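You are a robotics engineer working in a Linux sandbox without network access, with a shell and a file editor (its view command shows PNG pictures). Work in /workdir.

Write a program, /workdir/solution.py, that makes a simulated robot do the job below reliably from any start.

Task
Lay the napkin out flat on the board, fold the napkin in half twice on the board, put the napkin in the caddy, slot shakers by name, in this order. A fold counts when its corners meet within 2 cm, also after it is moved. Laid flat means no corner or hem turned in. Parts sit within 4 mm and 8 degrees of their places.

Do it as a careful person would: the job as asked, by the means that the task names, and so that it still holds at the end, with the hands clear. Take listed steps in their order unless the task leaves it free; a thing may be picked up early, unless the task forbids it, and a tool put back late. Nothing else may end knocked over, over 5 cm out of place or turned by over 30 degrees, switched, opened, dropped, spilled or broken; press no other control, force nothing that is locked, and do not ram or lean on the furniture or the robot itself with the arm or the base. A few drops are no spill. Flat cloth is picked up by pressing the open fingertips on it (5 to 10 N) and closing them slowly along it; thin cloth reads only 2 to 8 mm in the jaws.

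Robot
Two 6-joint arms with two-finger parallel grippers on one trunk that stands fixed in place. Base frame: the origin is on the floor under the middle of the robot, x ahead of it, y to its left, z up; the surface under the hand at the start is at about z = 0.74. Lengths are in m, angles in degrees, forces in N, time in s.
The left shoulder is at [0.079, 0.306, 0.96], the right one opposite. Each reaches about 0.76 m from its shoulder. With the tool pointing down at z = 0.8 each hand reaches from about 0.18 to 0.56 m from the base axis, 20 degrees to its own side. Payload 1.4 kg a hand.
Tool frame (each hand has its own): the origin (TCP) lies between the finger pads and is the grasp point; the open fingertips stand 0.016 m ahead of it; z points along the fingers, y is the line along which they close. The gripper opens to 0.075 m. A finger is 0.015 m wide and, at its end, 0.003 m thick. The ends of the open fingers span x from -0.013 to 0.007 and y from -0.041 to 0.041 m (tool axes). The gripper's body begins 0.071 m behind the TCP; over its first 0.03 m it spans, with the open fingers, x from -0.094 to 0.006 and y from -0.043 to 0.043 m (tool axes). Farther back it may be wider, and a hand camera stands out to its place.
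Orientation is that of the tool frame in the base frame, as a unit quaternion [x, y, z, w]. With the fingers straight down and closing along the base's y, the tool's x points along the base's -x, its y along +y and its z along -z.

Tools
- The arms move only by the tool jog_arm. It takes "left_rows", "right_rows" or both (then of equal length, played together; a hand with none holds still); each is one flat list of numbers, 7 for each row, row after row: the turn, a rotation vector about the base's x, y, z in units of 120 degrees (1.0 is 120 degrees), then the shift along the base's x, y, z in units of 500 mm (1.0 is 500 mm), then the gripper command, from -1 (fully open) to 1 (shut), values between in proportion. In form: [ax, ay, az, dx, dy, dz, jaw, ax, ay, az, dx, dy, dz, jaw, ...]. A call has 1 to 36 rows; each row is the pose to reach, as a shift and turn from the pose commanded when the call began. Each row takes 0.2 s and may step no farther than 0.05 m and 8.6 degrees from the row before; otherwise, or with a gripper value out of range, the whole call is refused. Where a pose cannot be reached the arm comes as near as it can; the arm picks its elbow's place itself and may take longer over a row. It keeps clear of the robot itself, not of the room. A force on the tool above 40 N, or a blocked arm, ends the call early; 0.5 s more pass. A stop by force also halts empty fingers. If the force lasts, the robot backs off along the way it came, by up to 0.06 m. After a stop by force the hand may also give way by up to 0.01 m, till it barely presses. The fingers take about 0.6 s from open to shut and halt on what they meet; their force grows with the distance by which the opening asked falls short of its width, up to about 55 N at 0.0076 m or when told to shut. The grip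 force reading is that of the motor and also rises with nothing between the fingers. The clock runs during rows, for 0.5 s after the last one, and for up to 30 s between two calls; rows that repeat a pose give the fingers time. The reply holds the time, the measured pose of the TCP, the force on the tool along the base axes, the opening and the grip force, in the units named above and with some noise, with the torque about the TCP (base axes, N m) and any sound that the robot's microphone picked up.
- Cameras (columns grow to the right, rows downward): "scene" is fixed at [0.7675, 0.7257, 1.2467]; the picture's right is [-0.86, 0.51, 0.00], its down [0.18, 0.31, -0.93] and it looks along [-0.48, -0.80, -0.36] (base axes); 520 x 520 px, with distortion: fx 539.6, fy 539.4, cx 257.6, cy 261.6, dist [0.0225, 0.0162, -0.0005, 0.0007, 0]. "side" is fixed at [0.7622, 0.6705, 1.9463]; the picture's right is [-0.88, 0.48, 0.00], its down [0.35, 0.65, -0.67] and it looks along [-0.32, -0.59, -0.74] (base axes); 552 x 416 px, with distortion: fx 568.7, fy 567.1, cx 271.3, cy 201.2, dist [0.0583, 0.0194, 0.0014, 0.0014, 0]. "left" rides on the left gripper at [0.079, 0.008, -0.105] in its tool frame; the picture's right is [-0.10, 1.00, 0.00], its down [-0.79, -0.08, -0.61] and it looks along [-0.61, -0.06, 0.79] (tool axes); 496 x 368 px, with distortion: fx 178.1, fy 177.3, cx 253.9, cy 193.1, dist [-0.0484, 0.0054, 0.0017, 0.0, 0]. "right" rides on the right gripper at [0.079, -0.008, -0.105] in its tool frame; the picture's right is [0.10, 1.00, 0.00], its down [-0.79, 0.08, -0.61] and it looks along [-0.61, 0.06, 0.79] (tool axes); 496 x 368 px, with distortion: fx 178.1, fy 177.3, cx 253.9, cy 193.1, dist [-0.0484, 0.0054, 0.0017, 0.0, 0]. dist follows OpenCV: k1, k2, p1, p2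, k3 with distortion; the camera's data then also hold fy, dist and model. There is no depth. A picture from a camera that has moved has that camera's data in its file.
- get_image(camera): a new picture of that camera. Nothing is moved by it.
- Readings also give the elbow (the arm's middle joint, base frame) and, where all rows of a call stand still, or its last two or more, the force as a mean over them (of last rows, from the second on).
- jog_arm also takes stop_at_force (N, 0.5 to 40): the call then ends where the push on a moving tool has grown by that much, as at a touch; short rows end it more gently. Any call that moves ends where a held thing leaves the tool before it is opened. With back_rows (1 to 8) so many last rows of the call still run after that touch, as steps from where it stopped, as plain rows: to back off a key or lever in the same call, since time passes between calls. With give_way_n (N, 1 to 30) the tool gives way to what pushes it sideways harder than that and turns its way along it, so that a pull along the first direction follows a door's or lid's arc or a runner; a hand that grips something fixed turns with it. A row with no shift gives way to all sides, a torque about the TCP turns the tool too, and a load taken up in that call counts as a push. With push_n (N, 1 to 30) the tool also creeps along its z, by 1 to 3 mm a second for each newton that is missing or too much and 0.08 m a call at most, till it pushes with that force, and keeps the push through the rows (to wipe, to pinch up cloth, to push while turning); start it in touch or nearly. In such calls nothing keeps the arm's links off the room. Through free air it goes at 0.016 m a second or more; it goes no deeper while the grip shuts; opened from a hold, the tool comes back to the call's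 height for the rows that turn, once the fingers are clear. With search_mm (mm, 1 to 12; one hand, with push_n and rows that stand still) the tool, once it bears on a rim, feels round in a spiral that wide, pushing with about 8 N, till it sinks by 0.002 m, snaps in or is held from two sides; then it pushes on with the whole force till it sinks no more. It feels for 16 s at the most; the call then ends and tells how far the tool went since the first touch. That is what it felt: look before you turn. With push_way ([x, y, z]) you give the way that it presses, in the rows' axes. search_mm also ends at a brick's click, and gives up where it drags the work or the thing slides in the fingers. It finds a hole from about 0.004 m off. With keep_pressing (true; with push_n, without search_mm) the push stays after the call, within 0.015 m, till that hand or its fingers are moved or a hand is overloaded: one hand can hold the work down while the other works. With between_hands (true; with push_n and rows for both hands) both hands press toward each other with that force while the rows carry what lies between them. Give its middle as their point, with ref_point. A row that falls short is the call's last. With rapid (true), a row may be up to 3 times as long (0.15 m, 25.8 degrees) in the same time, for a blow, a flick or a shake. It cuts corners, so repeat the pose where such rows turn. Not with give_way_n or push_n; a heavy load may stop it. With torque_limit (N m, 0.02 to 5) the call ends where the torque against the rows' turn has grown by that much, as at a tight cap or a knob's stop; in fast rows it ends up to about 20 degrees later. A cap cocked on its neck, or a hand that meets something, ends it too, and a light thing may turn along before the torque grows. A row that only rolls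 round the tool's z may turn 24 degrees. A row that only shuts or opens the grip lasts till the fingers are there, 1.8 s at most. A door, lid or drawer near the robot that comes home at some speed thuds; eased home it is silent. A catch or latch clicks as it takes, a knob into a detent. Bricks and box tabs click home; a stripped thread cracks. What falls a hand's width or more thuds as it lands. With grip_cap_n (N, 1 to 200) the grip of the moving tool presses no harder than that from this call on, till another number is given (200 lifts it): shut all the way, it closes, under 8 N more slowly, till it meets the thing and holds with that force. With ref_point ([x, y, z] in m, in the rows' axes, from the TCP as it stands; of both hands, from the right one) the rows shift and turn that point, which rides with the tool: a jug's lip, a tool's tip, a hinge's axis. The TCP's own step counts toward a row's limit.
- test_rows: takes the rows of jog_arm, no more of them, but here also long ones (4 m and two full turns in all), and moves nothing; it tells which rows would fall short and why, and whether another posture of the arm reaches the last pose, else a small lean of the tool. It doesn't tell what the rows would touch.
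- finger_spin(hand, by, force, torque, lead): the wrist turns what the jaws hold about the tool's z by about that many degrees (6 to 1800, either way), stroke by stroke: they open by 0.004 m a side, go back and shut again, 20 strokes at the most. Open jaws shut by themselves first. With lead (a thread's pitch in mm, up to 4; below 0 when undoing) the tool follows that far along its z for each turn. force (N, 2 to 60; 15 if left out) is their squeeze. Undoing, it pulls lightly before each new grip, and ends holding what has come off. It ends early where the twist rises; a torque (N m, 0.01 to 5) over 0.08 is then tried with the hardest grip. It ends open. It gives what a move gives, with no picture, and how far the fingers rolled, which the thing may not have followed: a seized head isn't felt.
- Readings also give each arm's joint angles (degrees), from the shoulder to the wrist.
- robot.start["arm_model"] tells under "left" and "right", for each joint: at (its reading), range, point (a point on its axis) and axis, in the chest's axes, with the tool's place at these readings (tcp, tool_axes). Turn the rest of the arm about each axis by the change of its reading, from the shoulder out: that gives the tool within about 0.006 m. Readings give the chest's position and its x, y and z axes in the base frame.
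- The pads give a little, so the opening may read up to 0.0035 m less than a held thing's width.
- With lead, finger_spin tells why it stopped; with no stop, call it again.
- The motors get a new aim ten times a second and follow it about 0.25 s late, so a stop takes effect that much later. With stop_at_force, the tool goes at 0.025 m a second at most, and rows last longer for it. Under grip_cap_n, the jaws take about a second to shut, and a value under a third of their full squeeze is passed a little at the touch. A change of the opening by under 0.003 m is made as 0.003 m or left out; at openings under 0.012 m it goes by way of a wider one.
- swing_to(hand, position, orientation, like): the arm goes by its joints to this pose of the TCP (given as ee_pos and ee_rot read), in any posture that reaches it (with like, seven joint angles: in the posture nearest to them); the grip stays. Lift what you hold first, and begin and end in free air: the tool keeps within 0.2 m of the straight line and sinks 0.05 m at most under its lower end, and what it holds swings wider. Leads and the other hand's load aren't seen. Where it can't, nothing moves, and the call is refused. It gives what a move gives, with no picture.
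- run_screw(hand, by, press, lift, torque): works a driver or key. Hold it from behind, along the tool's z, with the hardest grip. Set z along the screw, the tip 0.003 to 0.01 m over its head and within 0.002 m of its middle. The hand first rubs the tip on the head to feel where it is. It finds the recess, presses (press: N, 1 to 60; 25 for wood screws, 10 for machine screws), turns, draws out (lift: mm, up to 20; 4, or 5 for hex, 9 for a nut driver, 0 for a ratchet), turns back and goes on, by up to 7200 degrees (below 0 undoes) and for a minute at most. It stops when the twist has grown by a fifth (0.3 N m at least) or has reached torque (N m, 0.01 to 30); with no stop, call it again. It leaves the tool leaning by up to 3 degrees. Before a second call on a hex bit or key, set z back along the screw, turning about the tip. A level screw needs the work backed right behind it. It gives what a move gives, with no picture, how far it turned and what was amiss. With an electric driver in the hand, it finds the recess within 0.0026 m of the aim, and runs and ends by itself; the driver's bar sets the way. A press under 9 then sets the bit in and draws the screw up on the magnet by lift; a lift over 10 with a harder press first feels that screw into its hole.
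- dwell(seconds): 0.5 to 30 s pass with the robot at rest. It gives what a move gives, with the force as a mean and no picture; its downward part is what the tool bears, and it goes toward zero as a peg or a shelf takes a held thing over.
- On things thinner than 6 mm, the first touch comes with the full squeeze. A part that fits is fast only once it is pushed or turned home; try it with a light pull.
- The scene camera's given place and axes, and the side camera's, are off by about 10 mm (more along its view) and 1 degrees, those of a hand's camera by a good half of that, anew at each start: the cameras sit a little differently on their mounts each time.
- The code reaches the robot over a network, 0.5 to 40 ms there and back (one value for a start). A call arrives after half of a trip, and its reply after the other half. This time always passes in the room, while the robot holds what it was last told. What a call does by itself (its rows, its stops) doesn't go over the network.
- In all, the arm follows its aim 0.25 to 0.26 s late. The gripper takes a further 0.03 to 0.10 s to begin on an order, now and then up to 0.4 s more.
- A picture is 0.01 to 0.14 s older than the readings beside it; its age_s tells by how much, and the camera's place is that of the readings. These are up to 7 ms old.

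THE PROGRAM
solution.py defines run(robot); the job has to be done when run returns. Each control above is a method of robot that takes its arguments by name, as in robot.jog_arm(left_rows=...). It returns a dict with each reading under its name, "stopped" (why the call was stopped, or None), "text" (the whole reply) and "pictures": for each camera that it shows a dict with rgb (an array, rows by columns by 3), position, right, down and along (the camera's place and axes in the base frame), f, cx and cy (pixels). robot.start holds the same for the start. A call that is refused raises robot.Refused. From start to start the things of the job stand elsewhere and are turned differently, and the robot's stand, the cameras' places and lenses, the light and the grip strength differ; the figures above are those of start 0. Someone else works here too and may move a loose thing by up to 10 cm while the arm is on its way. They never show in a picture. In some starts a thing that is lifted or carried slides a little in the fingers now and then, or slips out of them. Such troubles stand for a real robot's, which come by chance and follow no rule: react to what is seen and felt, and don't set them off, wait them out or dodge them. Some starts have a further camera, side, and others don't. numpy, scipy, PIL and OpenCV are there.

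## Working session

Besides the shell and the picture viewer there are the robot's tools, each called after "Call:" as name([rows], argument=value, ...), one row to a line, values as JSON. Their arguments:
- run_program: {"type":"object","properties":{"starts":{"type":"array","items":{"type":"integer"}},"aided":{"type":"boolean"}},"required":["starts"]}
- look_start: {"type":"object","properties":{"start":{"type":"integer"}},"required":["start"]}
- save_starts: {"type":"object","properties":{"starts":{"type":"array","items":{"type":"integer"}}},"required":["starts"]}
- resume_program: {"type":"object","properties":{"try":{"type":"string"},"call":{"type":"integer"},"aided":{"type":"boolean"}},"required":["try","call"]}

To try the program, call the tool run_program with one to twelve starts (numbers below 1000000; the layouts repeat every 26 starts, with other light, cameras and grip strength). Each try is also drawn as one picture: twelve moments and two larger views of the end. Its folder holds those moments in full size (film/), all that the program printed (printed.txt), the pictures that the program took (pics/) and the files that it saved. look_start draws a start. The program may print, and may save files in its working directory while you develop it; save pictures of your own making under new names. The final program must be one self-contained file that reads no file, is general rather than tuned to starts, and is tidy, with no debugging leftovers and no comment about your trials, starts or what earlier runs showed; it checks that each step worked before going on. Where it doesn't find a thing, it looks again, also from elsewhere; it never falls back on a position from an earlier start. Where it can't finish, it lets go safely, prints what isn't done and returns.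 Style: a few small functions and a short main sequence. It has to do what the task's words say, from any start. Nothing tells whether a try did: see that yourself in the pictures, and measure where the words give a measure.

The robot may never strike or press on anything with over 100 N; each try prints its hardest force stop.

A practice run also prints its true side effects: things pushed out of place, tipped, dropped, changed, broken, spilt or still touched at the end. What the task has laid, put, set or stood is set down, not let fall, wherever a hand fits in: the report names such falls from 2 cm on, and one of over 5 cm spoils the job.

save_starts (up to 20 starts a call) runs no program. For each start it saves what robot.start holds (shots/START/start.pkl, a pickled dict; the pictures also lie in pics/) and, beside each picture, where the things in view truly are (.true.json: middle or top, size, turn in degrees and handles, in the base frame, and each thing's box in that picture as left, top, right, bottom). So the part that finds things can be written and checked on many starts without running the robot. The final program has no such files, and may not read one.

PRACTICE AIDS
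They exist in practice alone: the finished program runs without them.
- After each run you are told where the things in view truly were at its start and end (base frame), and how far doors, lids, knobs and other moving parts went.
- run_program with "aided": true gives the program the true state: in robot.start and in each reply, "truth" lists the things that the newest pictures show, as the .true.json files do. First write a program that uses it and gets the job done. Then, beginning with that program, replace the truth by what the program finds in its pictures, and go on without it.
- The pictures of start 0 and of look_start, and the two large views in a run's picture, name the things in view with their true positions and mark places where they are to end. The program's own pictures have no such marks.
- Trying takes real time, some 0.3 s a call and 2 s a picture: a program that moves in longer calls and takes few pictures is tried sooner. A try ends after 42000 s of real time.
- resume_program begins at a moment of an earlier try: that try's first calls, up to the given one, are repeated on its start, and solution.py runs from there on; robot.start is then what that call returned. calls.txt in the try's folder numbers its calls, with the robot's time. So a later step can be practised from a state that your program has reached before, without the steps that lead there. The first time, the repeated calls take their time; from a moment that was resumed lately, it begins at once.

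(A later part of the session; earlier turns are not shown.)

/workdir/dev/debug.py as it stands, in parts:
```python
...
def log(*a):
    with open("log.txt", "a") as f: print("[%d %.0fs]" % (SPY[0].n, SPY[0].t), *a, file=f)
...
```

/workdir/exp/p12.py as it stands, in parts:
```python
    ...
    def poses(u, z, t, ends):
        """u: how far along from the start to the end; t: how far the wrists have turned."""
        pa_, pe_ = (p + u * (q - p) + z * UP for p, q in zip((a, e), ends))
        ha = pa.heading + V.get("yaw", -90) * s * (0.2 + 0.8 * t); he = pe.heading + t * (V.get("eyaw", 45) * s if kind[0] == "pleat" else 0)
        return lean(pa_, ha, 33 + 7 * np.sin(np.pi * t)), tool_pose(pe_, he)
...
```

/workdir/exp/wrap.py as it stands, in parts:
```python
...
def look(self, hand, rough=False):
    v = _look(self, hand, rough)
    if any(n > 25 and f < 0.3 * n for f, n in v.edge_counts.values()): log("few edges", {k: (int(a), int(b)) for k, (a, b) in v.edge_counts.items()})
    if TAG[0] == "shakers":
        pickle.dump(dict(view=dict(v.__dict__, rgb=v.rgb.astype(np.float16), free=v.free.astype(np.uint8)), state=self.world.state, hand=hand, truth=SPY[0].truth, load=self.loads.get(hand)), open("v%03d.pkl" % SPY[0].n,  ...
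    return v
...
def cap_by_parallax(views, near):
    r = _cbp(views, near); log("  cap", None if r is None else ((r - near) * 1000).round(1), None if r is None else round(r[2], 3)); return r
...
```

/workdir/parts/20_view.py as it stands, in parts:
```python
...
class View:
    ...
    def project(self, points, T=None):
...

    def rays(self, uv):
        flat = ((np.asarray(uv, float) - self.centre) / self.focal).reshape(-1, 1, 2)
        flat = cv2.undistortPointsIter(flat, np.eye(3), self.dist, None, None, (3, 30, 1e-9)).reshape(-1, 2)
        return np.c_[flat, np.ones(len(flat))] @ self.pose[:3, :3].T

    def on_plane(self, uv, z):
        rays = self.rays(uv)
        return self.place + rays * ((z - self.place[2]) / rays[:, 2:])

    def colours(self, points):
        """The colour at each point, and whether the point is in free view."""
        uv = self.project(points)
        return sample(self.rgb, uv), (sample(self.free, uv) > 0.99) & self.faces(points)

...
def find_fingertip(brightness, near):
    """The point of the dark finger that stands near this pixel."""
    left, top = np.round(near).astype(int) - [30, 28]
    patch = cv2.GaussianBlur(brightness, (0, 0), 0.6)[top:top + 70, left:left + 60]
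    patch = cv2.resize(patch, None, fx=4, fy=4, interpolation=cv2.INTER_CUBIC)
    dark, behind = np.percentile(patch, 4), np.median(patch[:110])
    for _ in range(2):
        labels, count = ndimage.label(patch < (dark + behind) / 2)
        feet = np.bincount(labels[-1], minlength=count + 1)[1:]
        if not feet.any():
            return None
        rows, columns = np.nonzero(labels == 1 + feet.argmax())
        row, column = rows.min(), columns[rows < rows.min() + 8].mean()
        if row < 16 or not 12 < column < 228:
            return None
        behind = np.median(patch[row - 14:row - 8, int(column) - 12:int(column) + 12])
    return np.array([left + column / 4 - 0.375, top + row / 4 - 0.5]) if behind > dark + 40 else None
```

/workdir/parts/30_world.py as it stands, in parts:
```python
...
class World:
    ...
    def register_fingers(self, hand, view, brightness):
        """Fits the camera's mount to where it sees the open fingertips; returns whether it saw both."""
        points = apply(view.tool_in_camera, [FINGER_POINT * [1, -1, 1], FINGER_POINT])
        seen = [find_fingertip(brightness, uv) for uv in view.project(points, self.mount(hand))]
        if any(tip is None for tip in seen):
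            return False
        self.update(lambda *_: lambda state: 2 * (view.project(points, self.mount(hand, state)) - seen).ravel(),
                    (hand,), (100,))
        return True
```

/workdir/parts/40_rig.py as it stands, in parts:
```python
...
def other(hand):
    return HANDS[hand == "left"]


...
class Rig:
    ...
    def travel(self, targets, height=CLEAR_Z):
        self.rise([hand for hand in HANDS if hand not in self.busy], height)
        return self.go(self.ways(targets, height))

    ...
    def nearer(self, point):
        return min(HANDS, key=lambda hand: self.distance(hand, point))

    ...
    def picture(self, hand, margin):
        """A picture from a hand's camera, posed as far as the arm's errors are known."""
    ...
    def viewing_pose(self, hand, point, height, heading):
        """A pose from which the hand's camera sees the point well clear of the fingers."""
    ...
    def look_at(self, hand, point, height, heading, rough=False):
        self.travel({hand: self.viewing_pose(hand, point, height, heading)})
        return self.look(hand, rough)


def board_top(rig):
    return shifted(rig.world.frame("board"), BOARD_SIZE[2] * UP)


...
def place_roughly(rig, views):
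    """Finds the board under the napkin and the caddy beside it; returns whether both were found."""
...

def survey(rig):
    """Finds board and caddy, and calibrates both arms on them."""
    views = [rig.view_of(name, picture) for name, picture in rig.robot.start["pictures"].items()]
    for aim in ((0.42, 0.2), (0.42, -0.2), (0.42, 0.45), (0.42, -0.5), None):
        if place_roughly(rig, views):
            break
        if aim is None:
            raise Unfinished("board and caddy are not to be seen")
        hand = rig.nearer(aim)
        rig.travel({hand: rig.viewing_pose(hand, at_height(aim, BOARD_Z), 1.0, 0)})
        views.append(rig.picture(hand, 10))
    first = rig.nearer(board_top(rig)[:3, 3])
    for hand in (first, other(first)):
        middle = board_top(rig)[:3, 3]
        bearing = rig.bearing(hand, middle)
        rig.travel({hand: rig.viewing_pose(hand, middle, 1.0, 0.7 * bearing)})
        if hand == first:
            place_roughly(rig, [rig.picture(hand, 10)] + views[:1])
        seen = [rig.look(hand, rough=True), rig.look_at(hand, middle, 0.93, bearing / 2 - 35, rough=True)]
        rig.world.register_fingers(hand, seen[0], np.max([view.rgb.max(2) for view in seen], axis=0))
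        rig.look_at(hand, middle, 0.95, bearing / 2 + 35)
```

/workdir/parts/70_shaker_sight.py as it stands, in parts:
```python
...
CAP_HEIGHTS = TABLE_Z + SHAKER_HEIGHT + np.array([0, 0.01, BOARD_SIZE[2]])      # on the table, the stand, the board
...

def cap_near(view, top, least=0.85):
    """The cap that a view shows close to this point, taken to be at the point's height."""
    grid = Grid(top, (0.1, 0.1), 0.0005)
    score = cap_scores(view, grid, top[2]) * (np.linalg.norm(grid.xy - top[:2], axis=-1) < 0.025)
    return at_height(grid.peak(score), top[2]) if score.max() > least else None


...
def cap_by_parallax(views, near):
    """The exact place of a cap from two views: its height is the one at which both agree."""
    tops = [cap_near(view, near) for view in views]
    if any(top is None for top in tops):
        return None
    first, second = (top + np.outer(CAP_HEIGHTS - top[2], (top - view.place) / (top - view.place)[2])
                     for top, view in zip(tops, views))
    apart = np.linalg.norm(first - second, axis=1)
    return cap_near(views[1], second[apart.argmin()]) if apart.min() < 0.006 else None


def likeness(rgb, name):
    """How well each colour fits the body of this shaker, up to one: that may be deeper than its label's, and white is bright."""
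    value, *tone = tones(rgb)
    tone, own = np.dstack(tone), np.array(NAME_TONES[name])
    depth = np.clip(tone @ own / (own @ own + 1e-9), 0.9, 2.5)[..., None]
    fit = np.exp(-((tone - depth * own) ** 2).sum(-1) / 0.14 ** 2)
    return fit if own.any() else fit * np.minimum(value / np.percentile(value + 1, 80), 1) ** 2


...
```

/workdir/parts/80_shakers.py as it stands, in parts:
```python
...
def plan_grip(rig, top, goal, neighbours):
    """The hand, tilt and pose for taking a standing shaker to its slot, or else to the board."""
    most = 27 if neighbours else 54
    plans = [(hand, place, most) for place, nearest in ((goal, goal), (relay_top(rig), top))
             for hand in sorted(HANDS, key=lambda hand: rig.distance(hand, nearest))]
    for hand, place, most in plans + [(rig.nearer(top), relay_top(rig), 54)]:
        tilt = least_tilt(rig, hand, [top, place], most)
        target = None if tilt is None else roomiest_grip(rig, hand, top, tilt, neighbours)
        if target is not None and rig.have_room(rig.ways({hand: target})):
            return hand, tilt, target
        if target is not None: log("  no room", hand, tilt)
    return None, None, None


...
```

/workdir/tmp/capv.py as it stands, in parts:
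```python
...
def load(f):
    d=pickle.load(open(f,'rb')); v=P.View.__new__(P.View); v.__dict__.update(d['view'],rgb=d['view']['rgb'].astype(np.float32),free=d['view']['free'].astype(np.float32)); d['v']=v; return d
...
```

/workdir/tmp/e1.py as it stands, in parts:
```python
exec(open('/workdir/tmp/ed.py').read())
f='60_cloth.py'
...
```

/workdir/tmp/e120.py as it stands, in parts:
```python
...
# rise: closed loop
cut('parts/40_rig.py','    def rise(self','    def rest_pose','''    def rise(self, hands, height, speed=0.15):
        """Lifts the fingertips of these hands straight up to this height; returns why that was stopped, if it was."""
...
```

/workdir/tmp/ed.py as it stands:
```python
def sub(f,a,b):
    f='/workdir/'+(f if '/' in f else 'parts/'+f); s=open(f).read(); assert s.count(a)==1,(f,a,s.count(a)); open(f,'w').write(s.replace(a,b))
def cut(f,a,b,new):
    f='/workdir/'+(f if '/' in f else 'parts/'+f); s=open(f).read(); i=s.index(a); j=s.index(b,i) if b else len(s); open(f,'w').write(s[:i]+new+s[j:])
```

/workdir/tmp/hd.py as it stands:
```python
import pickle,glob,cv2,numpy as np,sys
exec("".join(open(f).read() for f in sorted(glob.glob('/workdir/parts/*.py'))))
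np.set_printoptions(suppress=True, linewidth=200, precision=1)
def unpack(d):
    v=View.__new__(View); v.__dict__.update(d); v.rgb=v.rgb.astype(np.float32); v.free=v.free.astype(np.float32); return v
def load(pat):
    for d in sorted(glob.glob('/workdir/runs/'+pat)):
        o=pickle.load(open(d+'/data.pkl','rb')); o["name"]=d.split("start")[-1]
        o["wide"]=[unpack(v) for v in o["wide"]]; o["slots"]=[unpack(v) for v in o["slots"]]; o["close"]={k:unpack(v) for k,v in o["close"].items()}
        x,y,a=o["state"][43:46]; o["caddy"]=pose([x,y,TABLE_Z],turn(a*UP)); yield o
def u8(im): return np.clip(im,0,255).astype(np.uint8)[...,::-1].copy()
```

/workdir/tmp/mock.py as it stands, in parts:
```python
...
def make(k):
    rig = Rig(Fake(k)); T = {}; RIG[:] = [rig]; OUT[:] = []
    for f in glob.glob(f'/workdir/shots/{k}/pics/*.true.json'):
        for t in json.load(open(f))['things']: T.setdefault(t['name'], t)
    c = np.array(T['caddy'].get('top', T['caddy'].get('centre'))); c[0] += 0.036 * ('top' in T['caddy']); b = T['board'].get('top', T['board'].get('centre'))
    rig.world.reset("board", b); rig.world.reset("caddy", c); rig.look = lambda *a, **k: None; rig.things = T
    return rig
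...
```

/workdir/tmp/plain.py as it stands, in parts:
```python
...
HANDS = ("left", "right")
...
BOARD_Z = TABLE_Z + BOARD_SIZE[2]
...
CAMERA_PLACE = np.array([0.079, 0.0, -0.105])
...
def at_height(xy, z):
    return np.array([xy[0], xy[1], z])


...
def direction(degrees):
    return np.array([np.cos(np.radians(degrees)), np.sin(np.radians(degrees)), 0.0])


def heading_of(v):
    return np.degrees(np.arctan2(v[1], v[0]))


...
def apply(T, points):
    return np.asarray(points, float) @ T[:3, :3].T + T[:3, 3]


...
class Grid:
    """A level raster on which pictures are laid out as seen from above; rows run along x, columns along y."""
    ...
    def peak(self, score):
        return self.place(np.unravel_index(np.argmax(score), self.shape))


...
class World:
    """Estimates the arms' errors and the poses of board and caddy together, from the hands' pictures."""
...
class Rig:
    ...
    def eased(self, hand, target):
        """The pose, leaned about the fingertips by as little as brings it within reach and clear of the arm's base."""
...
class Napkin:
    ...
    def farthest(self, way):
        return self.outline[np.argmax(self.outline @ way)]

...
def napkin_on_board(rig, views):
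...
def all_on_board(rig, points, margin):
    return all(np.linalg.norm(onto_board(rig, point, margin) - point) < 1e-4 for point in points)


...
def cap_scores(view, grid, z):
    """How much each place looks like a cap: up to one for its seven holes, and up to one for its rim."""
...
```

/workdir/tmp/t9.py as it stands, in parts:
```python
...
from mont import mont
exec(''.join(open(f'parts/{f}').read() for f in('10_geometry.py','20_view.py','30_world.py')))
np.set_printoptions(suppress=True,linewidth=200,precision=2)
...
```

```bash
cd /workdir; cat tmp/f2tab.py; python3 tmp/f2tab.py 122,123,124
```

```text
import glob,re,sys,numpy as np
rows=[]
for r in sys.argv[1].split(','):
    for d in sorted(glob.glob('/workdir/runs/%s_*'%r)):
        try: L=open(d+'/log.txt').read().split('\n')
        except: continue
        S=A=H=None; last=None
        for l in L:
            m=re.search(r'[#=](strip|again|heldA|heldE|top2|mid|low|downA|square) (\[\[.*?\]\])',l)
            if not m: continue
            t=m.group(1); C=np.array(eval(m.group(2)))
            if t in('strip','again'): S=C; ST={}
            elif S is None: continue
            elif t!='square':
                ST[t]=(C,np.array(eval(re.search(r'tips (\[\[.*?\]\])',l).group(1))))
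            elif 'heldA' in ST:
                H=ST['heldA'][0]; side=-1 if H[1,2]+H[2,2]>H[0,2]+H[3,2] else 1
                o=[0,3,2,1] if side==-1 else [1,2,3,0]; M=np.array([1,-side,1])
                g=lambda C,i,j:(C[o[i]]-C[o[j]])*M
                f=lambda v:'%4d%4d%3d'%tuple(v)
                lo=ST.get('low',ST.get('downA'))
                if np.abs(g(C,2,3)).max()>45: continue
                print(r,d[-4:],'%2d'%side,'base',f(g(S,1,0)),'flipend',f(g(S,2,3)),'| held',f(g(H,2,3)),'low',f(g(lo[0],2,3)) if lo else '','| fin base',f(g(C,1,0)),'in-out',f(g(C,2,3)),'out',f(g(C,3,0)),'sp',int(max(np.linalg.norm(a-b) for a in C for b in C)))
                rows.append([int(r),side,*g(S,1,0)[:2],*g(S,2,3)[:2],*g(C,1,0)[:2],*g(C,2,3)[:2]]); S=None
R=np.array(rows); np.set_printoptions(suppress=True,precision=2)
for sd in(-1,1):
    Q=R[R[:,1]==sd]
    if len(Q)<6: continue
    X=np.c_[np.ones(len(Q)),Q[:,2:6]]
    for j,nm in ((6,'base x'),(7,'base y'),(8,'in-out x'),(9,'in-out y')):
        b=np.linalg.lstsq(X,Q[:,j],rcond=None)[0]; print(sd,len(Q),nm,'mean %.1f sd %.1f'%(Q[:,j].mean(),Q[:,j].std()),b,'res %.1f'%(X@b-Q[:,j]).std())
122 3276 -1 base    4  15 13 flipend   12  -9  4 | held    2   1 14 low   -5  -5 12 | fin base   -4  10  1 in-out  -14 -18-10 out    0   8 10 sp 24
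122 3282 -1 base    5  10 12 flipend   12 -19  1 | held   -3  -4 10 low   -9  -2  8 | fin base    6   3  2 in-out  -11 -17 -5 out   -1   9 12 sp 21
122 3283 -1 base   -1  14  0 flipend    4  -6  5 | held   -4  -4 13 low  -12   2 11 | fin base    0  10  0 in-out  -11 -10  4 out   14   1  6 sp 21
122 3285  1 base    9   4  5 flipend   17  -9 20 | held    1   1  4 low   -3  -1  4 | fin base   11   6  1 in-out    9  -3  0 out  -25  10  0 sp 36
122 3287 -1 base    4  14 10 flipend   18 -11  6 | held    1   1-10 low    5   2 -9 | fin base    2  10  2 in-out   -3  -2 -7 out    4   4 10 sp 11
122 3289 -1 base    7  13  1 flipend    9 -11  2 | held   -2  -3  8 low   -8   1  6 | fin base   12  10  0 in-out   -9 -17-10 out    8  11 16 sp 21
122 3298 -1 base    5  17  2 flipend   11  -3  1 | held    6   6 -2 low    7  -5  0 | fin base    3  14  1 in-out   -3 -13  4 out    4   3  5 sp 25
123 3302 -1 base   20   2  1 flipend   13 -12  4 | held    3   1 -3 low    2   0 -3 | fin base   18   2  1 in-out   -4  -2 -4 out   -4  14  9 sp 28
123 3303  1 base    7  19  1 flipend    7  -8 10 | held    4 -13  9 low    1 -11  6 | fin base  -17  16  5 in-out    0 -11  4 out  -23  28-12 sp 38
123 3304  1 base    8  26  1 flipend   14  -2  6 | held   -2  -2  1 low   -3   2  1 | fin base   -1  10  0 in-out    5   4 -4 out   -8 -11 13 sp 25
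123 3306 -1 base   18   7  1 flipend   17 -25  0 | held   -2  -2-13 low    0   7-13 | fin base    9  10  1 in-out    3   6-11 out    6  11 18 sp 21
123 3311  1 base    6   7  3 flipend   22  -4 11 | held    5   5  4 low    2  -6  5 | fin base    6   7  1 in-out   -4  -7 -6 out    9   3 23 sp 24
123 3314 -1 base   28  -9 14 flipend   -2 -31  1 | held  -16  -3  0 low   -7 -25 -6 | fin base   24 -10  0 in-out  -18  -9 -2 out   28 -22 13 sp 37
123 3317 -1 base   21   4  1 flipend   15  -8  5 | held    5  -3 16 low   -6 -14 14 | fin base   18   7  0 in-out  -17 -27-12 out   14  21 14 sp 34
123 3321  1 base   11  26  1 flipend   23   1 -2 | held    4   5 -1 low    4  -4  1 | fin base   11  28  1 in-out    7 -19-10 out   30  -7 15 sp 60
124 3328 -1 base   18   1 15 flipend   -2 -17  0 | held  -10 -11  9 low  -17   9  7 | fin base   15  -2  1 in-out  -24 -17  5 out   21   4 12 sp 29
124 3329 -1 base    8   5  1 flipend    2  -6  1 | held   -4  -3  9 low   -8   1  8 | fin base    2   5  1 in-out  -24 -14 -6 out   17  14 16 sp 28
124 3331 -1 base   -8  10  1 flipend    3   2  0 | held    3   3 -1 low    4  -3  0 | fin base  -13  14  0 in-out    8 -32 -8 out   25   8 22 sp 61
124 3332 -1 base   11   5  1 flipend    6  -7  5 | held   -1  -1  0 low   -1   0  0 | fin base   11   4  1 in-out   -9 -12  2 out    6  17  9 sp 20
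124 3334  1 base   31  17  0 flipend    6 -11  8 | held    5 -14  9 low    4 -16 11 | fin base  202   2  2 in-out    7 -13  9 out    2  51 -7 sp 206
124 3335 -1 base   16   6  1 flipend   10  -7  4 | held    8   8  6 low    5 -10  6 | fin base   13   4  1 in-out  -11 -11 -2 out   13   0 14 sp 21
124 3337  1 base    8   6  5 flipend   18  -7  9 | held    3   3 10 low   -4  -3  9 | fin base    6   7  1 in-out   -2 -16-10 out    3  17 18 sp 24
124 3340 -1 base   23  -1 10 flipend    8 -25  1 | held   -7  -7  7 low  -12   9  6 | fin base   19  -1  9 in-out  -15  -2 -6 out   32   6 18 sp 37
124 3342  1 base    4   6  2 flipend   12  -8  1 | held    1   0  4 low   -3  -1  3 | fin base    4   7  1 in-out   -1   4 -5 out    1  -3 15 sp 17
124 3350 -1 base   10  10  1 flipend   11 -10  1 | held    1   2 -1 low    3  -1 -1 | fin base    7   8  1 in-out  -16 -18  7 out   15   8 13 sp 27
-1 17 base x mean 8.4 sd 9.2 [-4.38  1.1   0.29 -0.18  0.01] res 3.1
-1 17 base y mean 5.8 sd 6.0 [ 4.35 -0.13  0.4   0.27  0.2 ] res 2.2
-1 17 in-out x mean -10.5 sd 8.4 [-2.43 -1.   -1.01  1.1  -0.07] res 6.2
-1 17 in-out y mean -12.6 sd 9.1 [-28.71   0.26   0.4    0.32  -0.62] res 6.8
1 8 base x mean 27.8 sd 66.4 [252.9   10.47  -7.01  -8.45  18.69] res 2.6
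1 8 base y mean 10.4 sd 7.6 [-48.85  -0.64   1.59   1.73  -3.02] res 3.9
1 8 in-out x mean 2.6 sd 4.6 [-58.58  -0.12   1.24   1.62  -3.5 ] res 3.0
1 8 in-out y mean -7.6 sd 8.2 [86.35  0.02 -1.65 -2.77  5.01] res 6.0
```

```bash
cd /workdir; cp -r parts parts_old124; cat > tmp/capt.py <<'E'
exec(open('/workdir/tmp/capv.py').read().split('if __name__')[0])
for a,near in (("3328:425:427",[.563,.1]),("3328:447:449",[.562,.097]),("3328:541:543",[.561,.097]),("3334:294:296",[.39,.261]),("3334:375:377",[.45,.229]),("3334:381:383",[.546,.211])):
    s,c1,c2=a.split(':'); V=[load('/workdir/runs/124_start%s/v%03d.pkl'%(s,int(c)))['v'] for c in (c1,c2)]
    for z in P.CAP_HEIGHTS:
        out=[]
        for v in V:
            g=P.Grid(P.at_height(near,z),(0.14,0.14),0.0005); sc=P.cap_scores(v,g,z)*(np.linalg.norm(g.xy-near,axis=-1)<0.05); out.append((np.round((g.peak(sc)-near)*1000),round(float(sc.max()),2)))
        print(a,round(z,3),out)
E
python3 tmp/capt.py
```

```text
3328:425:427 0.816 [(array([ 4., -6.]), 1.4), (array([ 6., -8.]), 1.43)]
3328:425:427 0.826 [(array([ -1., -22.]), 1.01), (array([-11., -22.]), 0.77)]
3328:425:427 0.838 [(array([ -7., -40.]), 0.58), (array([29.,  1.]), 0.48)]
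3328:447:449 0.816 [(array([ 5., -3.]), 1.37), (array([ 7., -5.]), 1.47)]
3328:447:449 0.826 [(array([  0., -18.]), 1.06), (array([ -8., -18.]), 0.79)]
3328:447:449 0.838 [(array([ -6., -35.]), 0.57), (array([46., 17.]), 0.52)]
3328:541:543 0.816 [(array([ 6., -2.]), 1.44), (array([ 8., -5.]), 1.49)]
3328:541:543 0.826 [(array([  1., -17.]), 1.09), (array([ -7., -18.]), 0.79)]
3328:541:543 0.838 [(array([ -5., -34.]), 0.63), (array([-1., 16.]), 0.54)]
3334:294:296 0.816 [(array([-3.,  6.]), 1.31), (array([-3., 16.]), 1.19)]
3334:294:296 0.826 [(array([-7.,  2.]), 0.96), (array([-7., 16.]), 0.84)]
3334:294:296 0.838 [(array([-11., -10.]), 0.58), (array([ 43., -14.]), 1.02)]
3334:375:377 0.816 [(array([3., 1.]), 1.28), (array([ 3., 11.]), 0.81)]
3334:375:377 0.826 [(array([-2., -3.]), 1.11), (array([-1.,  8.]), 0.65)]
3334:375:377 0.838 [(array([-7., -7.]), 0.76), (array([-11.,  10.]), 0.61)]
3334:381:383 0.816 [(array([ 2., -4.]), 1.31), (array([0., 2.]), 0.9)]
3334:381:383 0.826 [(array([-4., -7.]), 1.28), (array([-8.,  3.]), 0.8)]
3334:381:383 0.838 [(array([-11., -11.]), 1.07), (array([-14.,   8.]), 0.74)]undefined set()
unused ['on_plane']
```

```bash
cd /workdir; cat > tmp/e125.py <<'E'
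exec(open('/workdir/tmp/ed.py').read())
cut('70_shaker_sight.py','    tops = [cap_near(view, near) for view in views]','def likeness','''    pairs = [[cap_near(view, at_height(near, z), 0.7) for view in views] for z in CAP_HEIGHTS]
    fits = [(np.linalg.norm(first - second), second) for first, second in pairs if first is not None and second is not None]
    apart, top = min(fits, key=lambda fit: fit[0], default=(np.inf, None))
    return top if apart < 0.006 else None


''')
sub('70_shaker_sight.py','def cap_near(view, top, least=0.85):','def cap_near(view, top, least):')
sub('80_shakers.py','most = 27 if neighbours else 54','most = 54 if not neighbours and all_on_board(rig, [at_height(top, BOARD_Z)], 0) else 27')
cut('20_view.py','    def on_plane','    def colours','')
cut('20_view.py','    def rays','    def colours','')
cut('40_rig.py','    first = rig.nearer(board_top(rig)[:3, 3])','\n\n# ---' if 0 else '','''    first = rig.nearer(board_top(rig)[:3, 3])
    for hand in (first, other(first)):
        middle = board_top(rig)[:3, 3]
        rig.travel({hand: rig.viewing_pose(hand, middle, 1.0, 0.7 * rig.bearing(hand, middle))})
        if hand == first:
            place_roughly(rig, [rig.picture(hand, 10)] + views[:1])
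        calibrate(rig, hand)
''')
sub('40_rig.py','def survey(rig):','''def calibrate(rig, hand):
    """Looks at the board from several poses. In the second, the dark fingertips stand out against the board."""
    seen, fingers_known = [rig.look(hand, rough=True)], False
    middle = board_top(rig)[:3, 3]
    bearing = rig.bearing(hand, middle)
    for short, height, heading in ((0.11, 0.93, bearing), (0, 0.93, bearing / 2 - 35), (0.03, 0.95, bearing / 2 + 35)):
        heading = np.clip(heading, bearing - 45, bearing + 45)
        seen.append(rig.look_at(hand, middle - short * direction(bearing), height, heading, rough=not fingers_known))
        fingers_known = fingers_known or rig.world.register_fingers(hand, seen[0], np.max([view.rgb.max(2) for view in seen], axis=0))


def survey(rig):''')
sub('30_world.py','''        if any(tip is None for tip in seen):
            return False''','''        if any(tip is None for tip in seen) or abs(np.diff(seen - view.project(points, np.eye(4)), axis=0)[0, 1]) > 4:
            return False''')
sub('20_view.py','''    dark, behind = np.percentile(patch, 4), np.median(patch[:110])
''','''    dark, behind = np.percentile(patch, 4), np.median(patch[:110])
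    patch = np.minimum(patch, 1.3 * behind)
''')
E
python3 tmp/e125.py; grep -n "\.rays(" parts/*.py exp/base.py exp/wrap.py; cat > tmp/capt2.py <<'E'
exec(open('/workdir/tmp/capv.py').read().split('if __name__')[0])
import re,os
for d in sorted(glob.glob('/workdir/runs/124_start*')):
    if '3334' in d: continue
    fs=sorted(glob.glob(d+'/v*.pkl')); out=[]
    for l in open(d+'/log.txt'):
        m=re.match(r'\[(\d+) .*cap (.*)',l)
        if not m: continue
        c=int(m.group(1)); i=fs.index(d+'/v%03d.pkl'%c); D=[load(f) for f in fs[i-1:i+1]]; V=[x['v'] for x in D]
        tip=P.apply(V[1].tool,[0,0,0]); S=[t for t in D[1]['truth'] if t['name'].endswith('shaker')]
        t=min(S,key=lambda t:np.linalg.norm(np.array(t['centre'])[:2]-tip[:2])); near=np.r_[tip[:2],0.826]
        r=P.cap_by_parallax(V,near); tz=t['centre'][2]+0.038
        out.append('%s/%s/%.3f'%(m.group(2).split()[-1],None if r is None else round(r[2],3),tz))
    print(d[-4:],[o if len(set(o.split('/')))>1 else '.' for o in out])
E
python3 tmp/capt2.py
```

```text
3328 ['.', '.', '.', '.', '.', '.', 'None/0.816/0.816', 'None/0.816/0.816', '.', 'None/0.816/0.816', 'None/0.816/0.816', 'None/0.816/0.816', 'None/0.816/0.816', 'None/0.816/0.816']
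3329 ['.', '.', '.', '.', '.', '.', '.', '.', '.', '.', '.', '.']
3331 ['.', '.', '.', '.', '.', '.', '.', '.', '.', '.', '.']
3332 ['0.838/0.826/0.826', '.', '.', '.', '.', '.', '.']
3333 ['.', '.', '.', '.', '.', '.']
3335 ['.', '.', '.', '.', '.', '.', '.', '.', '.', '.', '.']
3337 ['.', '.', '.', '.', '.', '.', '.', '.', '.', '.', '.']
3340 ['.', '.', '.', '.', 'None/None/0.826', '.', '.', '.', '.', '.', '.']
3341 ['.', '.', '.', '.', '.', '0.816/0.816/0.826', '.', 'None/0.816/0.816', '.']
3342 ['.', '.', '.', '.', '.', '.', '.', '.', '.', '.']
3350 ['.', '.', '.', '.', '.', '.', '.', '.', '.', '.']undefined set()
unused []
```

```bash
cd /workdir; cat > tmp/mk21.py <<'E'
exec(open('/workdir/tmp/mock.py').read())
for k in range(26):
    rig=make(k); m=board_top(rig)[:3,3]; out=[]
    for hand in HANDS:
        b=rig.bearing(hand,m); tl=[]
        for i,(short,height,heading) in enumerate(((0.11,0.93,b),(0,0.93,b/2-35),(0.03,0.95,b/2+35))):
            T=rig.viewing_pose(hand,m-short*direction(b),height,np.clip(heading,b-45,b+45)); T2=rig.eased(hand,T); tl.append(round(np.degrees(np.arccos(min(1,-T2[2,2])))))
            if i==0:
                cam=apply(T2,CAMERA_PLACE); P=[apply(T2,[0.004,s*0.039,0.016]) for s in(-1,1)]
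                land=[((cam+(p-cam)*(BOARD_Z-cam[2])/(p-cam)[2]-m)[:2]*1000).round().astype(int).tolist() for p in P]
        out.append((hand[0],tl,land))
    print(k,m[:2],*out)
E
python3 tmp/mk21.py
```

```text
0 [ 0.41  -0.222] ('l', [15, 30, 35], [[-75, -67], [91, 43]]) ('r', [0, 0, 0], [[8, -88], [-30, 83]])
1 [ 0.502 -0.015] ('l', [5, 20, 15], [[-57, -71], [49, 77]]) ('r', [0, 20, 10], [[38, -80], [-57, 68]])
2 [0.515 0.082] ('l', [0, 15, 10], [[-48, -75], [28, 84]]) ('r', [10, 35, 20], [[63, -70], [-58, 75]])
3 [ 0.463 -0.058] ('l', [0, 20, 15], [[-68, -44], [36, 73]]) ('r', [0, 5, 5], [[36, -81], [-55, 70]])
4 [ 0.344 -0.21 ] ('l', [10, 25, 25], [[-81, -49], [84, 43]]) ('r', [1, 0, 0], [[27, -88], [-26, 80]])
5 [0.359 0.344] ('l', [2, 0, 0], [[-2, -89], [-27, 83]]) ('r', [25, 54, 35], [[126, -1], [-82, 96]])
6 [ 0.514 -0.116] ('l', [15, 30, 30], [[-57, -83], [78, 64]]) ('r', [0, 10, 5], [[23, -86], [-43, 77]])
7 [ 0.409 -0.005] ('l', [0, 5, 0], [[-66, -59], [50, 74]]) ('r', [0, 5, 5], [[48, -74], [-65, 60]])
8 [ 0.465 -0.06 ] ('l', [5, 20, 15], [[-64, -65], [57, 71]]) ('r', [0, 5, 5], [[35, -81], [-54, 70]])
9 [0.441 0.137] ('l', [0, 0, 0], [[-45, -77], [24, 85]]) ('r', [10, 30, 20], [[73, -60], [-69, 65]])
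10 [ 0.408 -0.11 ] ('l', [0, 20, 15], [[-74, -34], [45, 67]]) ('r', [0, 0, 0], [[32, -83], [-52, 72]])
11 [ 0.504 -0.099] ('l', [10, 25, 25], [[-61, -73], [66, 68]]) ('r', [0, 10, 5], [[26, -85], [-46, 76]])
12 [ 0.509 -0.205] ('l', [20, 35, 40], [[-59, -93], [99, 48]]) ('r', [0, 5, 5], [[7, -88], [-29, 84]])
13 [ 0.44 -0.26] ('l', [20, 35, 45], [[-71, -84], [105, 35]]) ('r', [0, 0, 0], [[-2, -89], [-20, 86]])
14 [0.402 0.197] ('l', [0, 0, 0], [[-36, -81], [15, 87]]) ('r', [10, 35, 20], [[80, -51], [-76, 56]])
15 [ 0.495 -0.008] ('l', [0, 20, 15], [[-63, -51], [27, 77]]) ('r', [0, 20, 10], [[40, -79], [-58, 67]])
16 [ 0.407 -0.004] ('l', [0, 5, 0], [[-66, -59], [50, 74]]) ('r', [0, 5, 5], [[49, -74], [-66, 60]])
17 [ 0.508 -0.101] ('l', [10, 25, 30], [[-61, -73], [66, 68]]) ('r', [0, 10, 5], [[26, -85], [-46, 76]])
18 [ 0.496 -0.01 ] ('l', [0, 20, 15], [[-63, -51], [27, 77]]) ('r', [0, 20, 10], [[39, -79], [-58, 67]])
19 [0.459 0.045] ('l', [0, 10, 5], [[-57, -68], [38, 80]]) ('r', [0, 20, 10], [[35, -74], [-68, 45]])
20 [ 0.465 -0.061] ('l', [5, 20, 15], [[-64, -64], [57, 71]]) ('r', [0, 5, 5], [[35, -81], [-54, 70]])
21 [ 0.357 -0.068] ('l', [0, 10, 5], [[-75, -47], [61, 64]]) ('r', [0, 0, 0], [[45, -76], [-63, 62]])
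22 [ 0.457 -0.111] ('l', [5, 20, 20], [[-69, -59], [62, 67]]) ('r', [0, 0, 0], [[28, -84], [-48, 75]])
23 [ 0.346 -0.262] ('l', [15, 30, 35], [[-82, -58], [95, 32]]) ('r', [2, 0, 0], [[10, -89], [-13, 84]])
24 [ 0.408 -0.01 ] ('l', [0, 10, 0], [[-67, -58], [50, 73]]) ('r', [0, 5, 0], [[48, -75], [-65, 60]])
25 [ 0.462 -0.062] ('l', [0, 20, 15], [[-69, -43], [36, 73]]) ('r', [0, 5, 5], [[35, -81], [-54, 70]])
```

```bash
cd /workdir; cat > tmp/drp.py <<'E'
exec(open('/workdir/tmp/hd.py').read())
import re
class R: pass
for d in sorted(sum((glob.glob('/workdir/runs/%s_start*'%r) for r in sys.argv[1].split(',')),[])):
    out=[]
    for l in open(d+'/log.txt'):
        m=re.match(r'\[(\d+) .*astray (\[.*\])',l)
        if not m: continue
        f=glob.glob(d+'/k%03d_first*.pkl'%int(m.group(1)))
        if not f: continue
        o=pickle.load(open(f[0],'rb')); rig=R(); rig.world=World.__new__(World); rig.world.state=o['state']
        n=napkin_on_board(rig,[unpack(v) for v in o['views']]); a,b=n.farthest(direction(135)),n.farthest(direction(-135)); C=o['C']
        out.append((m.group(2),int(1000*np.linalg.norm(a-b)),round(heading_of(a-b)-90),int(1000*np.linalg.norm(C[0]-C[1])),round(heading_of(C[1]-C[0])-90)))
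    print(d[-13:],out)
E
python3 tmp/drp.py 121,122,123,124
```

```text
121_start3250 []
121_start3251 []
121_start3252 []
121_start3253 []
121_start3256 []
121_start3257 []
121_start3259 []
121_start3261 []
121_start3264 []
121_start3269 []
121_start3272 []
121_start3273 []
122_start3276 []
122_start3277 []
122_start3278 []
122_start3279 []
122_start3282 []
122_start3283 []
122_start3285 []
122_start3287 []
122_start3289 []
122_start3290 []
122_start3295 []
122_start3298 []
123_start3302 [('[8, 3, 0]', 310, 1, 314, 0)]
123_start3303 [('[18, 21, 0]', 312, -3, 314, -3)]
123_start3304 [('[31, 10, 0]', 315, -2, 316, -3)]
123_start3306 [('[11, 13, 0]', 315, -1, 317, 0)]
123_start3307 []
123_start3308 [('[-3, -1, 0]', 319, -2, 315, 0)]
123_start3311 [('[12, -16, 0]', 309, 3, 314, 3)]
123_start3314 [('[13, 5, 0]', 309, -6, 309, -8)]
123_start3315 [('[19, 14, 0]', 320, -4, 319, -4)]
123_start3316 []
123_start3317 [('[-4, -6, 0]', 311, 1, 315, 1)]
123_start3321 [('[27, 14, 0]', 311, -3, 313, -3)]
124_start3328 [('[-1, -1, 0]', 310, 5, 316, 4)]
124_start3329 [('[-1, -1, 0]', 312, 1, 316, 1)]
124_start3331 [('[24, -23, 0]', 304, 8, 316, 7)]
124_start3332 [('[3, -3, 0]', 314, 2, 316, 3)]
124_start3333 [('[3, 5, 0]', 265, 3, 318, 2)]
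124_start3334 [('[21, 20, 0]', 322, -7, 304, -13)]
124_start3335 [('[1, -11, 0]', 313, 4, 316, 4)]
124_start3337 [('[-5, -18, 0]', 294, 8, 318, 8)]
124_start3340 [('[17, 18, 0]', 313, -6, 317, -6)]
124_start3341 [('[8, 3, 0]', 313, -1, 315, -1)]
124_start3342 [('[10, -2, 0]', 300, 1, 315, 0)]
124_start3350 [('[-1, 4, 0]', 315, 0, 317, 0)]
```

```bash
cd /workdir; grep -h "pick " runs/124_*/log.txt | grep -E "'t(1[2-9]|[2-4][0-9])'" | cut -c1-130; grep -c . runs/124_*/log.txt | head -0; for s in 3333 3331; do echo == $s; grep -v -E "checkpoint|rock|miss|few" runs/124_start$s/log.txt | awk '/pick/{f=1} f' | cut -c1-175 | head -48; done
```

```text
[179 237s] pick True [('l', 't15', [-5, -1], 0.002)]
[159 236s] pick True [('r', 't12', [-7, 4], 0.0024)]
[310 410s] pick True [('l', 't18', [5, -1], 0.002)]
[137 191s] pick False [('l', 't9', [-6, -1], 0.0016), ('r', 't21', [-12, -7], 0.0)]
[197 272s] pick True [('l', 't9', [-4, 1], 0.0016), ('r', 't15', [0, -3], 0.0018)]
[249 339s] pick True [('r', 't33', [-2, -27], 0.002)]
[192 257s] pick False [('l', 't30', [7, 9], 0.0)]
[214 281s] pick True [('l', 't30', [8, 11], 0.0019)]
[190 263s] pick True [('l', 't24', [8, -1], 0.0017)]
[129 176s] pick True [('l', 't24', [3, -1], 0.0021)]
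== 3333
[137 191s] pick False [('l', 't9', [-6, -1], 0.0016), ('r', 't21', [-12, -7], 0.0)]
[144 202s] @first_ z[  1 -21  11   1] open 0.96 err [25  3  3 12] A0.88 [278 304 303 295] a[101 108  98  91]
[157 219s] @draw_c z[1 1 9 1] open 0.97 err [ 3  1  3 11] A0.95 [310 305 299 317] a[88 97 99 90]
[168 234s] @draw_c z[1 1 9 1] open 1.00 err [3 1 3 2] A0.97 [308 315 316 317] a[88 97 96 81]
[182 251s] @push_a z[-21 -20  10   1] open 0.95 err [25  1  3 30] A0.85 [274 309 287 292] a[ 91  99  96 106]
[197 272s] pick True [('l', 't9', [-4, 1], 0.0016), ('r', 't15', [0, -3], 0.0018)]
[201 283s] @first_ z[  1   1 105  80] open 0.59 err [77  6 48 63] A0.59 [219 265 167 352] a[ 31  95 126 105]
[201 283s] astray [3, 5, 0]
[201 283s] slack1 -2
[204 286s] @first_ z[ 1  1 68 45] open 0.51 err [114   2   2 129] A0.51 [175 317 167 317] a[ 86  87  82 118]
[207 290s] #placed [[-34, -177, 1], [-36, 142, 1], [-13, 127, 21], [-31, -164, 3]] tips [[-13, 130, 12], [-16, -162, 14]] [0.0016, 0.0018]
[209 292s] #pinned [[-34, -177, 1], [-34, 143, 1], [-12, 128, 15], [-31, -164, 3]] tips [[-13, 131, 5], [-17, -161, 13]] [0.0016, 0.0018]
[211 294s] #smoothed [[-35, -178, 1], [-28, 141, 1], [-17, 137, 14], [-31, -164, 3]] tips [[-20, 141, 5], [-17, -162, 13]] [0.0388, 0.0018]
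[212 294s] @first_ z[ 1  1 14  3] open 0.50 err [ 78  13   3 170] A0.22 [ 77 330 171 311] a[ 93  73  82 119]
[212 294s] moved [-8, -163, 0]
[214 296s] #straight [[-39, -178, 1], [-28, 141, 1], [-17, 136, 15], [-35, -165, 1]] tips [[-20, 141, 5], [-18, -166, 9]] [0.0388, 0.0018]
[221 307s] @strip z[ 1  1  9 10] open 0.51 err [150   1   3 152] A0.50 [149 317 156 327] a[ 88 103  82  92]
[222 307s] =strip [[-38, -180, 1], [-29, 140, 1], [-32, 138, 9], [-30, -152, 10]] pairs [[-8, -28, -9], [3, 2, -8]] spread 320 open 0.51 top 15
[222 307s] clock 00:44:45 29
[233 322s] pick True [('l', 't3', [-4, 0], 0.0018)]
[234 322s] #heldA [[-18, -159, 12], [-29, 139, 1], [-32, 136, 10], [-28, -150, 13]] tips [[-18, -157, 8], [-83, -854, 207]] [0.0018, 0.0448]
[236 324s] @peek z[54  1 10 55] open 0.47 err [184 123  10 114] A0.28 [ 72 204 112 218] a[102 138 123  89]
[237 324s] peek True True -19 [[0, -1, 5], [-10, 7, 5]] 0.0016
[240 331s] @peek z[16  1 10  9] open 0.49 err [171  10  15 130] A0.45 [161 304 119 363] a[ 35 113 100 107]
[247 338s] right hand out of reach, approached as far as the arm can row 4 (row 4: the arm would meet the robot's body; short by 0.0 m and 0.0 degrees)
[248 338s] right hand out of reach, approached as far as the arm can row 1 (row 1: the arm would meet the robot's body; short by 0.002 m and 0.0 degrees)
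[249 339s] pick True [('r', 't33', [-2, -27], 0.002)]
[250 339s] #heldE [[-18, -153, 17], [-17, 127, 1], [-19, 121, 10], [-25, -145, 10]] tips [[-13, -156, 14], [91, -175, 11]] [0.0016, 0.002]
[250 339s] span [104, -18, 11] pull [-30, -110, 0]
[253 345s] #top2 [[-43, -209, 125], [-4, -29, 1], [-6, -35, 9], [28, -188, 35]] tips [[-37, -210, 122], [91, -236, 128]] [0.0014, 0.002]
[255 345s] @peek z[125   1   9  38] open 0.33 err [154   4  20  50] A0.22 [151 182  93 191] a[62 95 92 72]
[255 345s] end yaws [ 1. -4.]
[258 351s] #mid [[11, -81, 66], [-10, -44, 1], [-11, -51, 9], [86, -122, 2]] tips [[16, -82, 62], [145, -92, 64]] [0.0012, 0.002]
[259 351s] @peek z[66  1  9  2] open 0.27 err [113   2  96 134] A0.26 [193 149 197 100] a[ 91  91 116 131]
[259 351s] lower [-2, -33, 0] [-6, -12, 0]
[262 354s] #low [[6, -56, 26], [-10, -44, 1], [-11, -52, 11], [87, -121, 2]] tips [[9, -58, 22], [138, -65, 19]] [0.0014, 0.002]
[266 359s] @peek z[26  1 11  2] open 0.25 err [136   3  94 147] A0.28 [193 164 186 154] a[ 85  71 109  44]
[266 359s] lower [-8, -45, 0] [0, -1, 0]
[267 359s] #freeE [[5, -56, 26], [-11, -45, 1], [-11, -53, 11], [87, -120, 2]] tips [[9, -58, 21], [177, -173, 135]] [0.0012, 0.03]
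[271 362s] #downA [[9, -64, 20], [-12, -46, 1], [-14, -53, 3], [87, -120, 2]] tips [[9, -63, 15], [178, -174, 134]] [0.0012, 0.03]
[274 364s] #pinned [[10, -64, 11], [-12, -48, 1], [-13, -55, 7], [88, -120, 2]] tips [[10, -64, 5], [177, -174, 134]] [0.0012, 0.03]
[276 367s] #smoothed [[15, -69, 9], [-7, -55, 1], [-8, -63, 8], [93, -124, 2]] tips [[3, -55, 5], [177, -174, 134]] [0.0396, 0.03]
[282 376s] @square z[13  1  8  2] open 0.25 err [117   3 102 105] A0.25 [150 146 166 161] a[97 94 86 97]
[283 376s] =square [[1, -58, 13], [-8, -54, 1], [-11, -62, 8], [93, -124, 2]] pairs [[-92, 66, 11], [3, 8, -7]] spread 123 open 0.25 top 33
[283 376s] clock 00:55:00 38
[283 376s] closed -32 truly -28
[295 391s] @carry z[11  1  4  3] open 0.26 err [117   4 100 104] A0.25 [153 145 165 158] a[99 95 92 96]
[295 391s] closed -31 truly -29
== 3331
[125 194s] pick True [('l', 't9', [-7, -3], 0.0018), ('r', 't0', [-3, 0], 0.0022)]
[129 204s] @first_ z[  1   1  96 101] open 0.54 err [61  3  9 84] A0.57 [203 304 148 316] a[101  92  98 124]
[129 204s] astray [24, -23, 0]
[129 204s] slack1 9
[132 207s] @first_ z[ 1  1 58 60] open 0.48 err [101   0   9 117] A0.41 [164 307 143 310] a[ 87  88  99 112]
[134 210s] #placed [[-94, -201, 1], [-131, 115, 1], [-102, 101, 13], [-101, -189, 11]] tips [[-106, 100, 12], [-84, -180, 11]] [0.0018, 0.0022]
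[136 212s] #pinned [[-94, -202, 0], [-131, 115, 1], [-103, 100, 6], [-101, -189, 11]] tips [[-106, 99, 4], [-85, -180, 11]] [0.0018, 0.0022]
[138 215s] #smoothed [[-95, -203, 0], [-120, 111, 1], [-114, 107, 2], [-101, -189, 11]] tips [[-114, 106, 4], [-85, -180, 11]] [0.0392, 0.0022]
[139 215s] @first_ z[ 0  1  2 11] open 0.49 err [172  21  22 154] A0.06 [153   3 132  63] a[ 72  43  45 127]
[139 215s] moved [13, -156, 0]
[141 216s] #straight [[-98, -206, 0], [-120, 111, 1], [-114, 107, 2], [-103, -192, 12]] tips [[-114, 106, 4], [-86, -184, 12]] [0.0392, 0.0022]
[148 226s] @strip z[0 1 1 1] open 0.52 err [152   0   5 146] A0.50 [154 301 151 318] a[ 95 102  99  99]
[149 226s] =strip [[-99, -205, 0], [-122, 112, 1], [-119, 114, 1], [-107, -195, 1]] pairs [[8, -10, -1], [-3, -2, 0]] spread 319 open 0.52 top 13
[149 226s] clock 00:38:40 22
[158 239s] pick True [('r', 't3', [-6, 3], 0.0022)]
[159 239s] #heldA [[-100, -197, 1], [-105, 95, 5], [-102, 98, 4], [-112, -185, 1]] tips [[-184, 570, 207], [-104, 95, 4]] [0.0396, 0.0022]
[161 241s] @peek z[ 1 46 45  1] open 0.48 err [114   9 115 167] A0.30 [110 128 185 244] a[ 82 132 131 100]
[162 241s] peek True True -25 [[2, 3, 0], [-1, 0, 1]] 0.0022
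[165 247s] @peek z[ 1 12 13  1] open 0.50 err [126   7   0 140] A0.46 [121 287 151 336] a[ 95 152 111  59]
[171 254s] left hand out of reach, approached as far as the arm can row 8 (row 8: the arm would meet the robot's body; short by 0.0 m and 0.0 degrees)
[172 255s] left hand out of reach, approached as far as the arm can row 2 (row 2: the arm would meet the robot's body; short by 0.0 m and 0.0 degrees)
[173 256s] left hand out of reach, approached as far as the arm can row 1 (row 1: the arm would meet the robot's body; short by 0.001 m and 0.0 degrees)
[175 257s] pick True [('l', 't3', [10, 11], 0.0018)]
[176 257s] #heldE [[-96, -187, 1], [-102, 93, 12], [-100, 96, 14], [-107, -174, 1]] tips [[10, 132, 7], [-102, 95, 13]] [0.0018, 0.0022]
[176 257s] span [114, 31, 7] pull [0, 0, 0]
[179 262s] #top2 [[-102, -136, 1], [-92, 38, 121], [-89, 35, 121], [-113, -124, 1]] tips [[27, 73, 119], [-92, 39, 121]] [0.0018, 0.0022]
[181 262s] @peek z[  1 121 121   1] open 0.31 err [136  33   2 148] A0.23 [170 163 147 125] a[ 33 111 110  89]
[181 262s] end yaws [7. 5.]
[184 266s] #mid [[-102, -136, 1], [-84, -82, 69], [-80, -84, 69], [-113, -124, 1]] tips [[30, -65, 61], [-85, -80, 69]] [0.0018, 0.0022]
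[185 266s] @peek z[ 1 69 69  1] open 0.24 err [181  92   2 260] A0.27 [190 137 284 163] a[116 118 113  19]
[185 266s] lower [-101, -134, 0] [0, 0, 0]
[188 269s] #low [[-102, -137, 1], [-79, -120, 22], [-75, -123, 22], [-116, -124, 1]] tips [[36, -106, 23], [-80, -119, 21]] [0.0018, 0.0022]
[192 273s] @peek z[ 1 20 20  1] open 0.24 err [217 132   2 156] A0.27 [193 130 193 148] a[ 97 127 118  25]
[192 273s] lower [-101, -134, 0] [2, 0, 0]
[193 273s] #freeE [[-102, -137, 1], [-83, -121, 20], [-79, -124, 20], [-116, -123, 1]] tips [[77, 0, 127], [-83, -120, 19]] [0.0295, 0.0022]
[196 276s] #downA [[-110, -134, 1], [-84, -117, 15], [-81, -120, 14], [-122, -120, 1]] tips [[78, 1, 126], [-86, -117, 15]] [0.0295, 0.0022]
[199 278s] #pinned [[-109, -134, 1], [-84, -117, 6], [-81, -120, 5], [-122, -120, 1]] tips [[78, 1, 126], [-85, -117, 5]] [0.0295, 0.0022]
[201 281s] #smoothed [[-105, -128, 0], [-79, -117, 11], [-73, -137, 20], [-118, -114, 1]] tips [[78, 2, 126], [-92, -125, 6]] [0.0295, 0.0389]
[207 290s] @square z[ 1 23 15  1] open 0.25 err [184 121  16 124] A0.25 [167 149 146 141] a[ 99 105 135  90]
[208 290s] =square [[-105, -128, 1], [-80, -120, 23], [-72, -152, 15], [-118, -114, 1]] pairs [[13, -14, 0], [-8, 32, 8]] spread 61 open 0.25 top 35
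[208 290s] clock 00:48:35 30
[208 290s] closed 45 truly 46
[222 314s] @swivel z[ 1 24 15  1] open 0.25 err [125   7 123 177] A0.25 [148 148 135 159] a[104 140 100 109]
[223 314s] =swivelled [[-71, 8, 1], [-64, -19, 24], [-99, -22, 15], [-54, 19, 1]] pairs [[-17, -11, 0], [35, 3, 9]] spread 62 open 0.25 top 35
[223 314s] closed -52 truly -51
[231 327s] pick True [('r', 't2', [-3, -2], 0.0025)]
[232 327s] #heldC [[-65, 1, 1], [-61, -26, 24], [-96, -25, 13], [-48, 12, 1]] tips [[-187, 571, 207], [21, -129, 23]] [0.0295, 0.0025]
[234 334s] #carried [[-27, -291, -15], [-50, -289, -12], [-47, -256, -12], [-9, -299, -15]] tips [[-187, 571, 207], [-89, -439, 6]] [0.0295, 0.0025]
```

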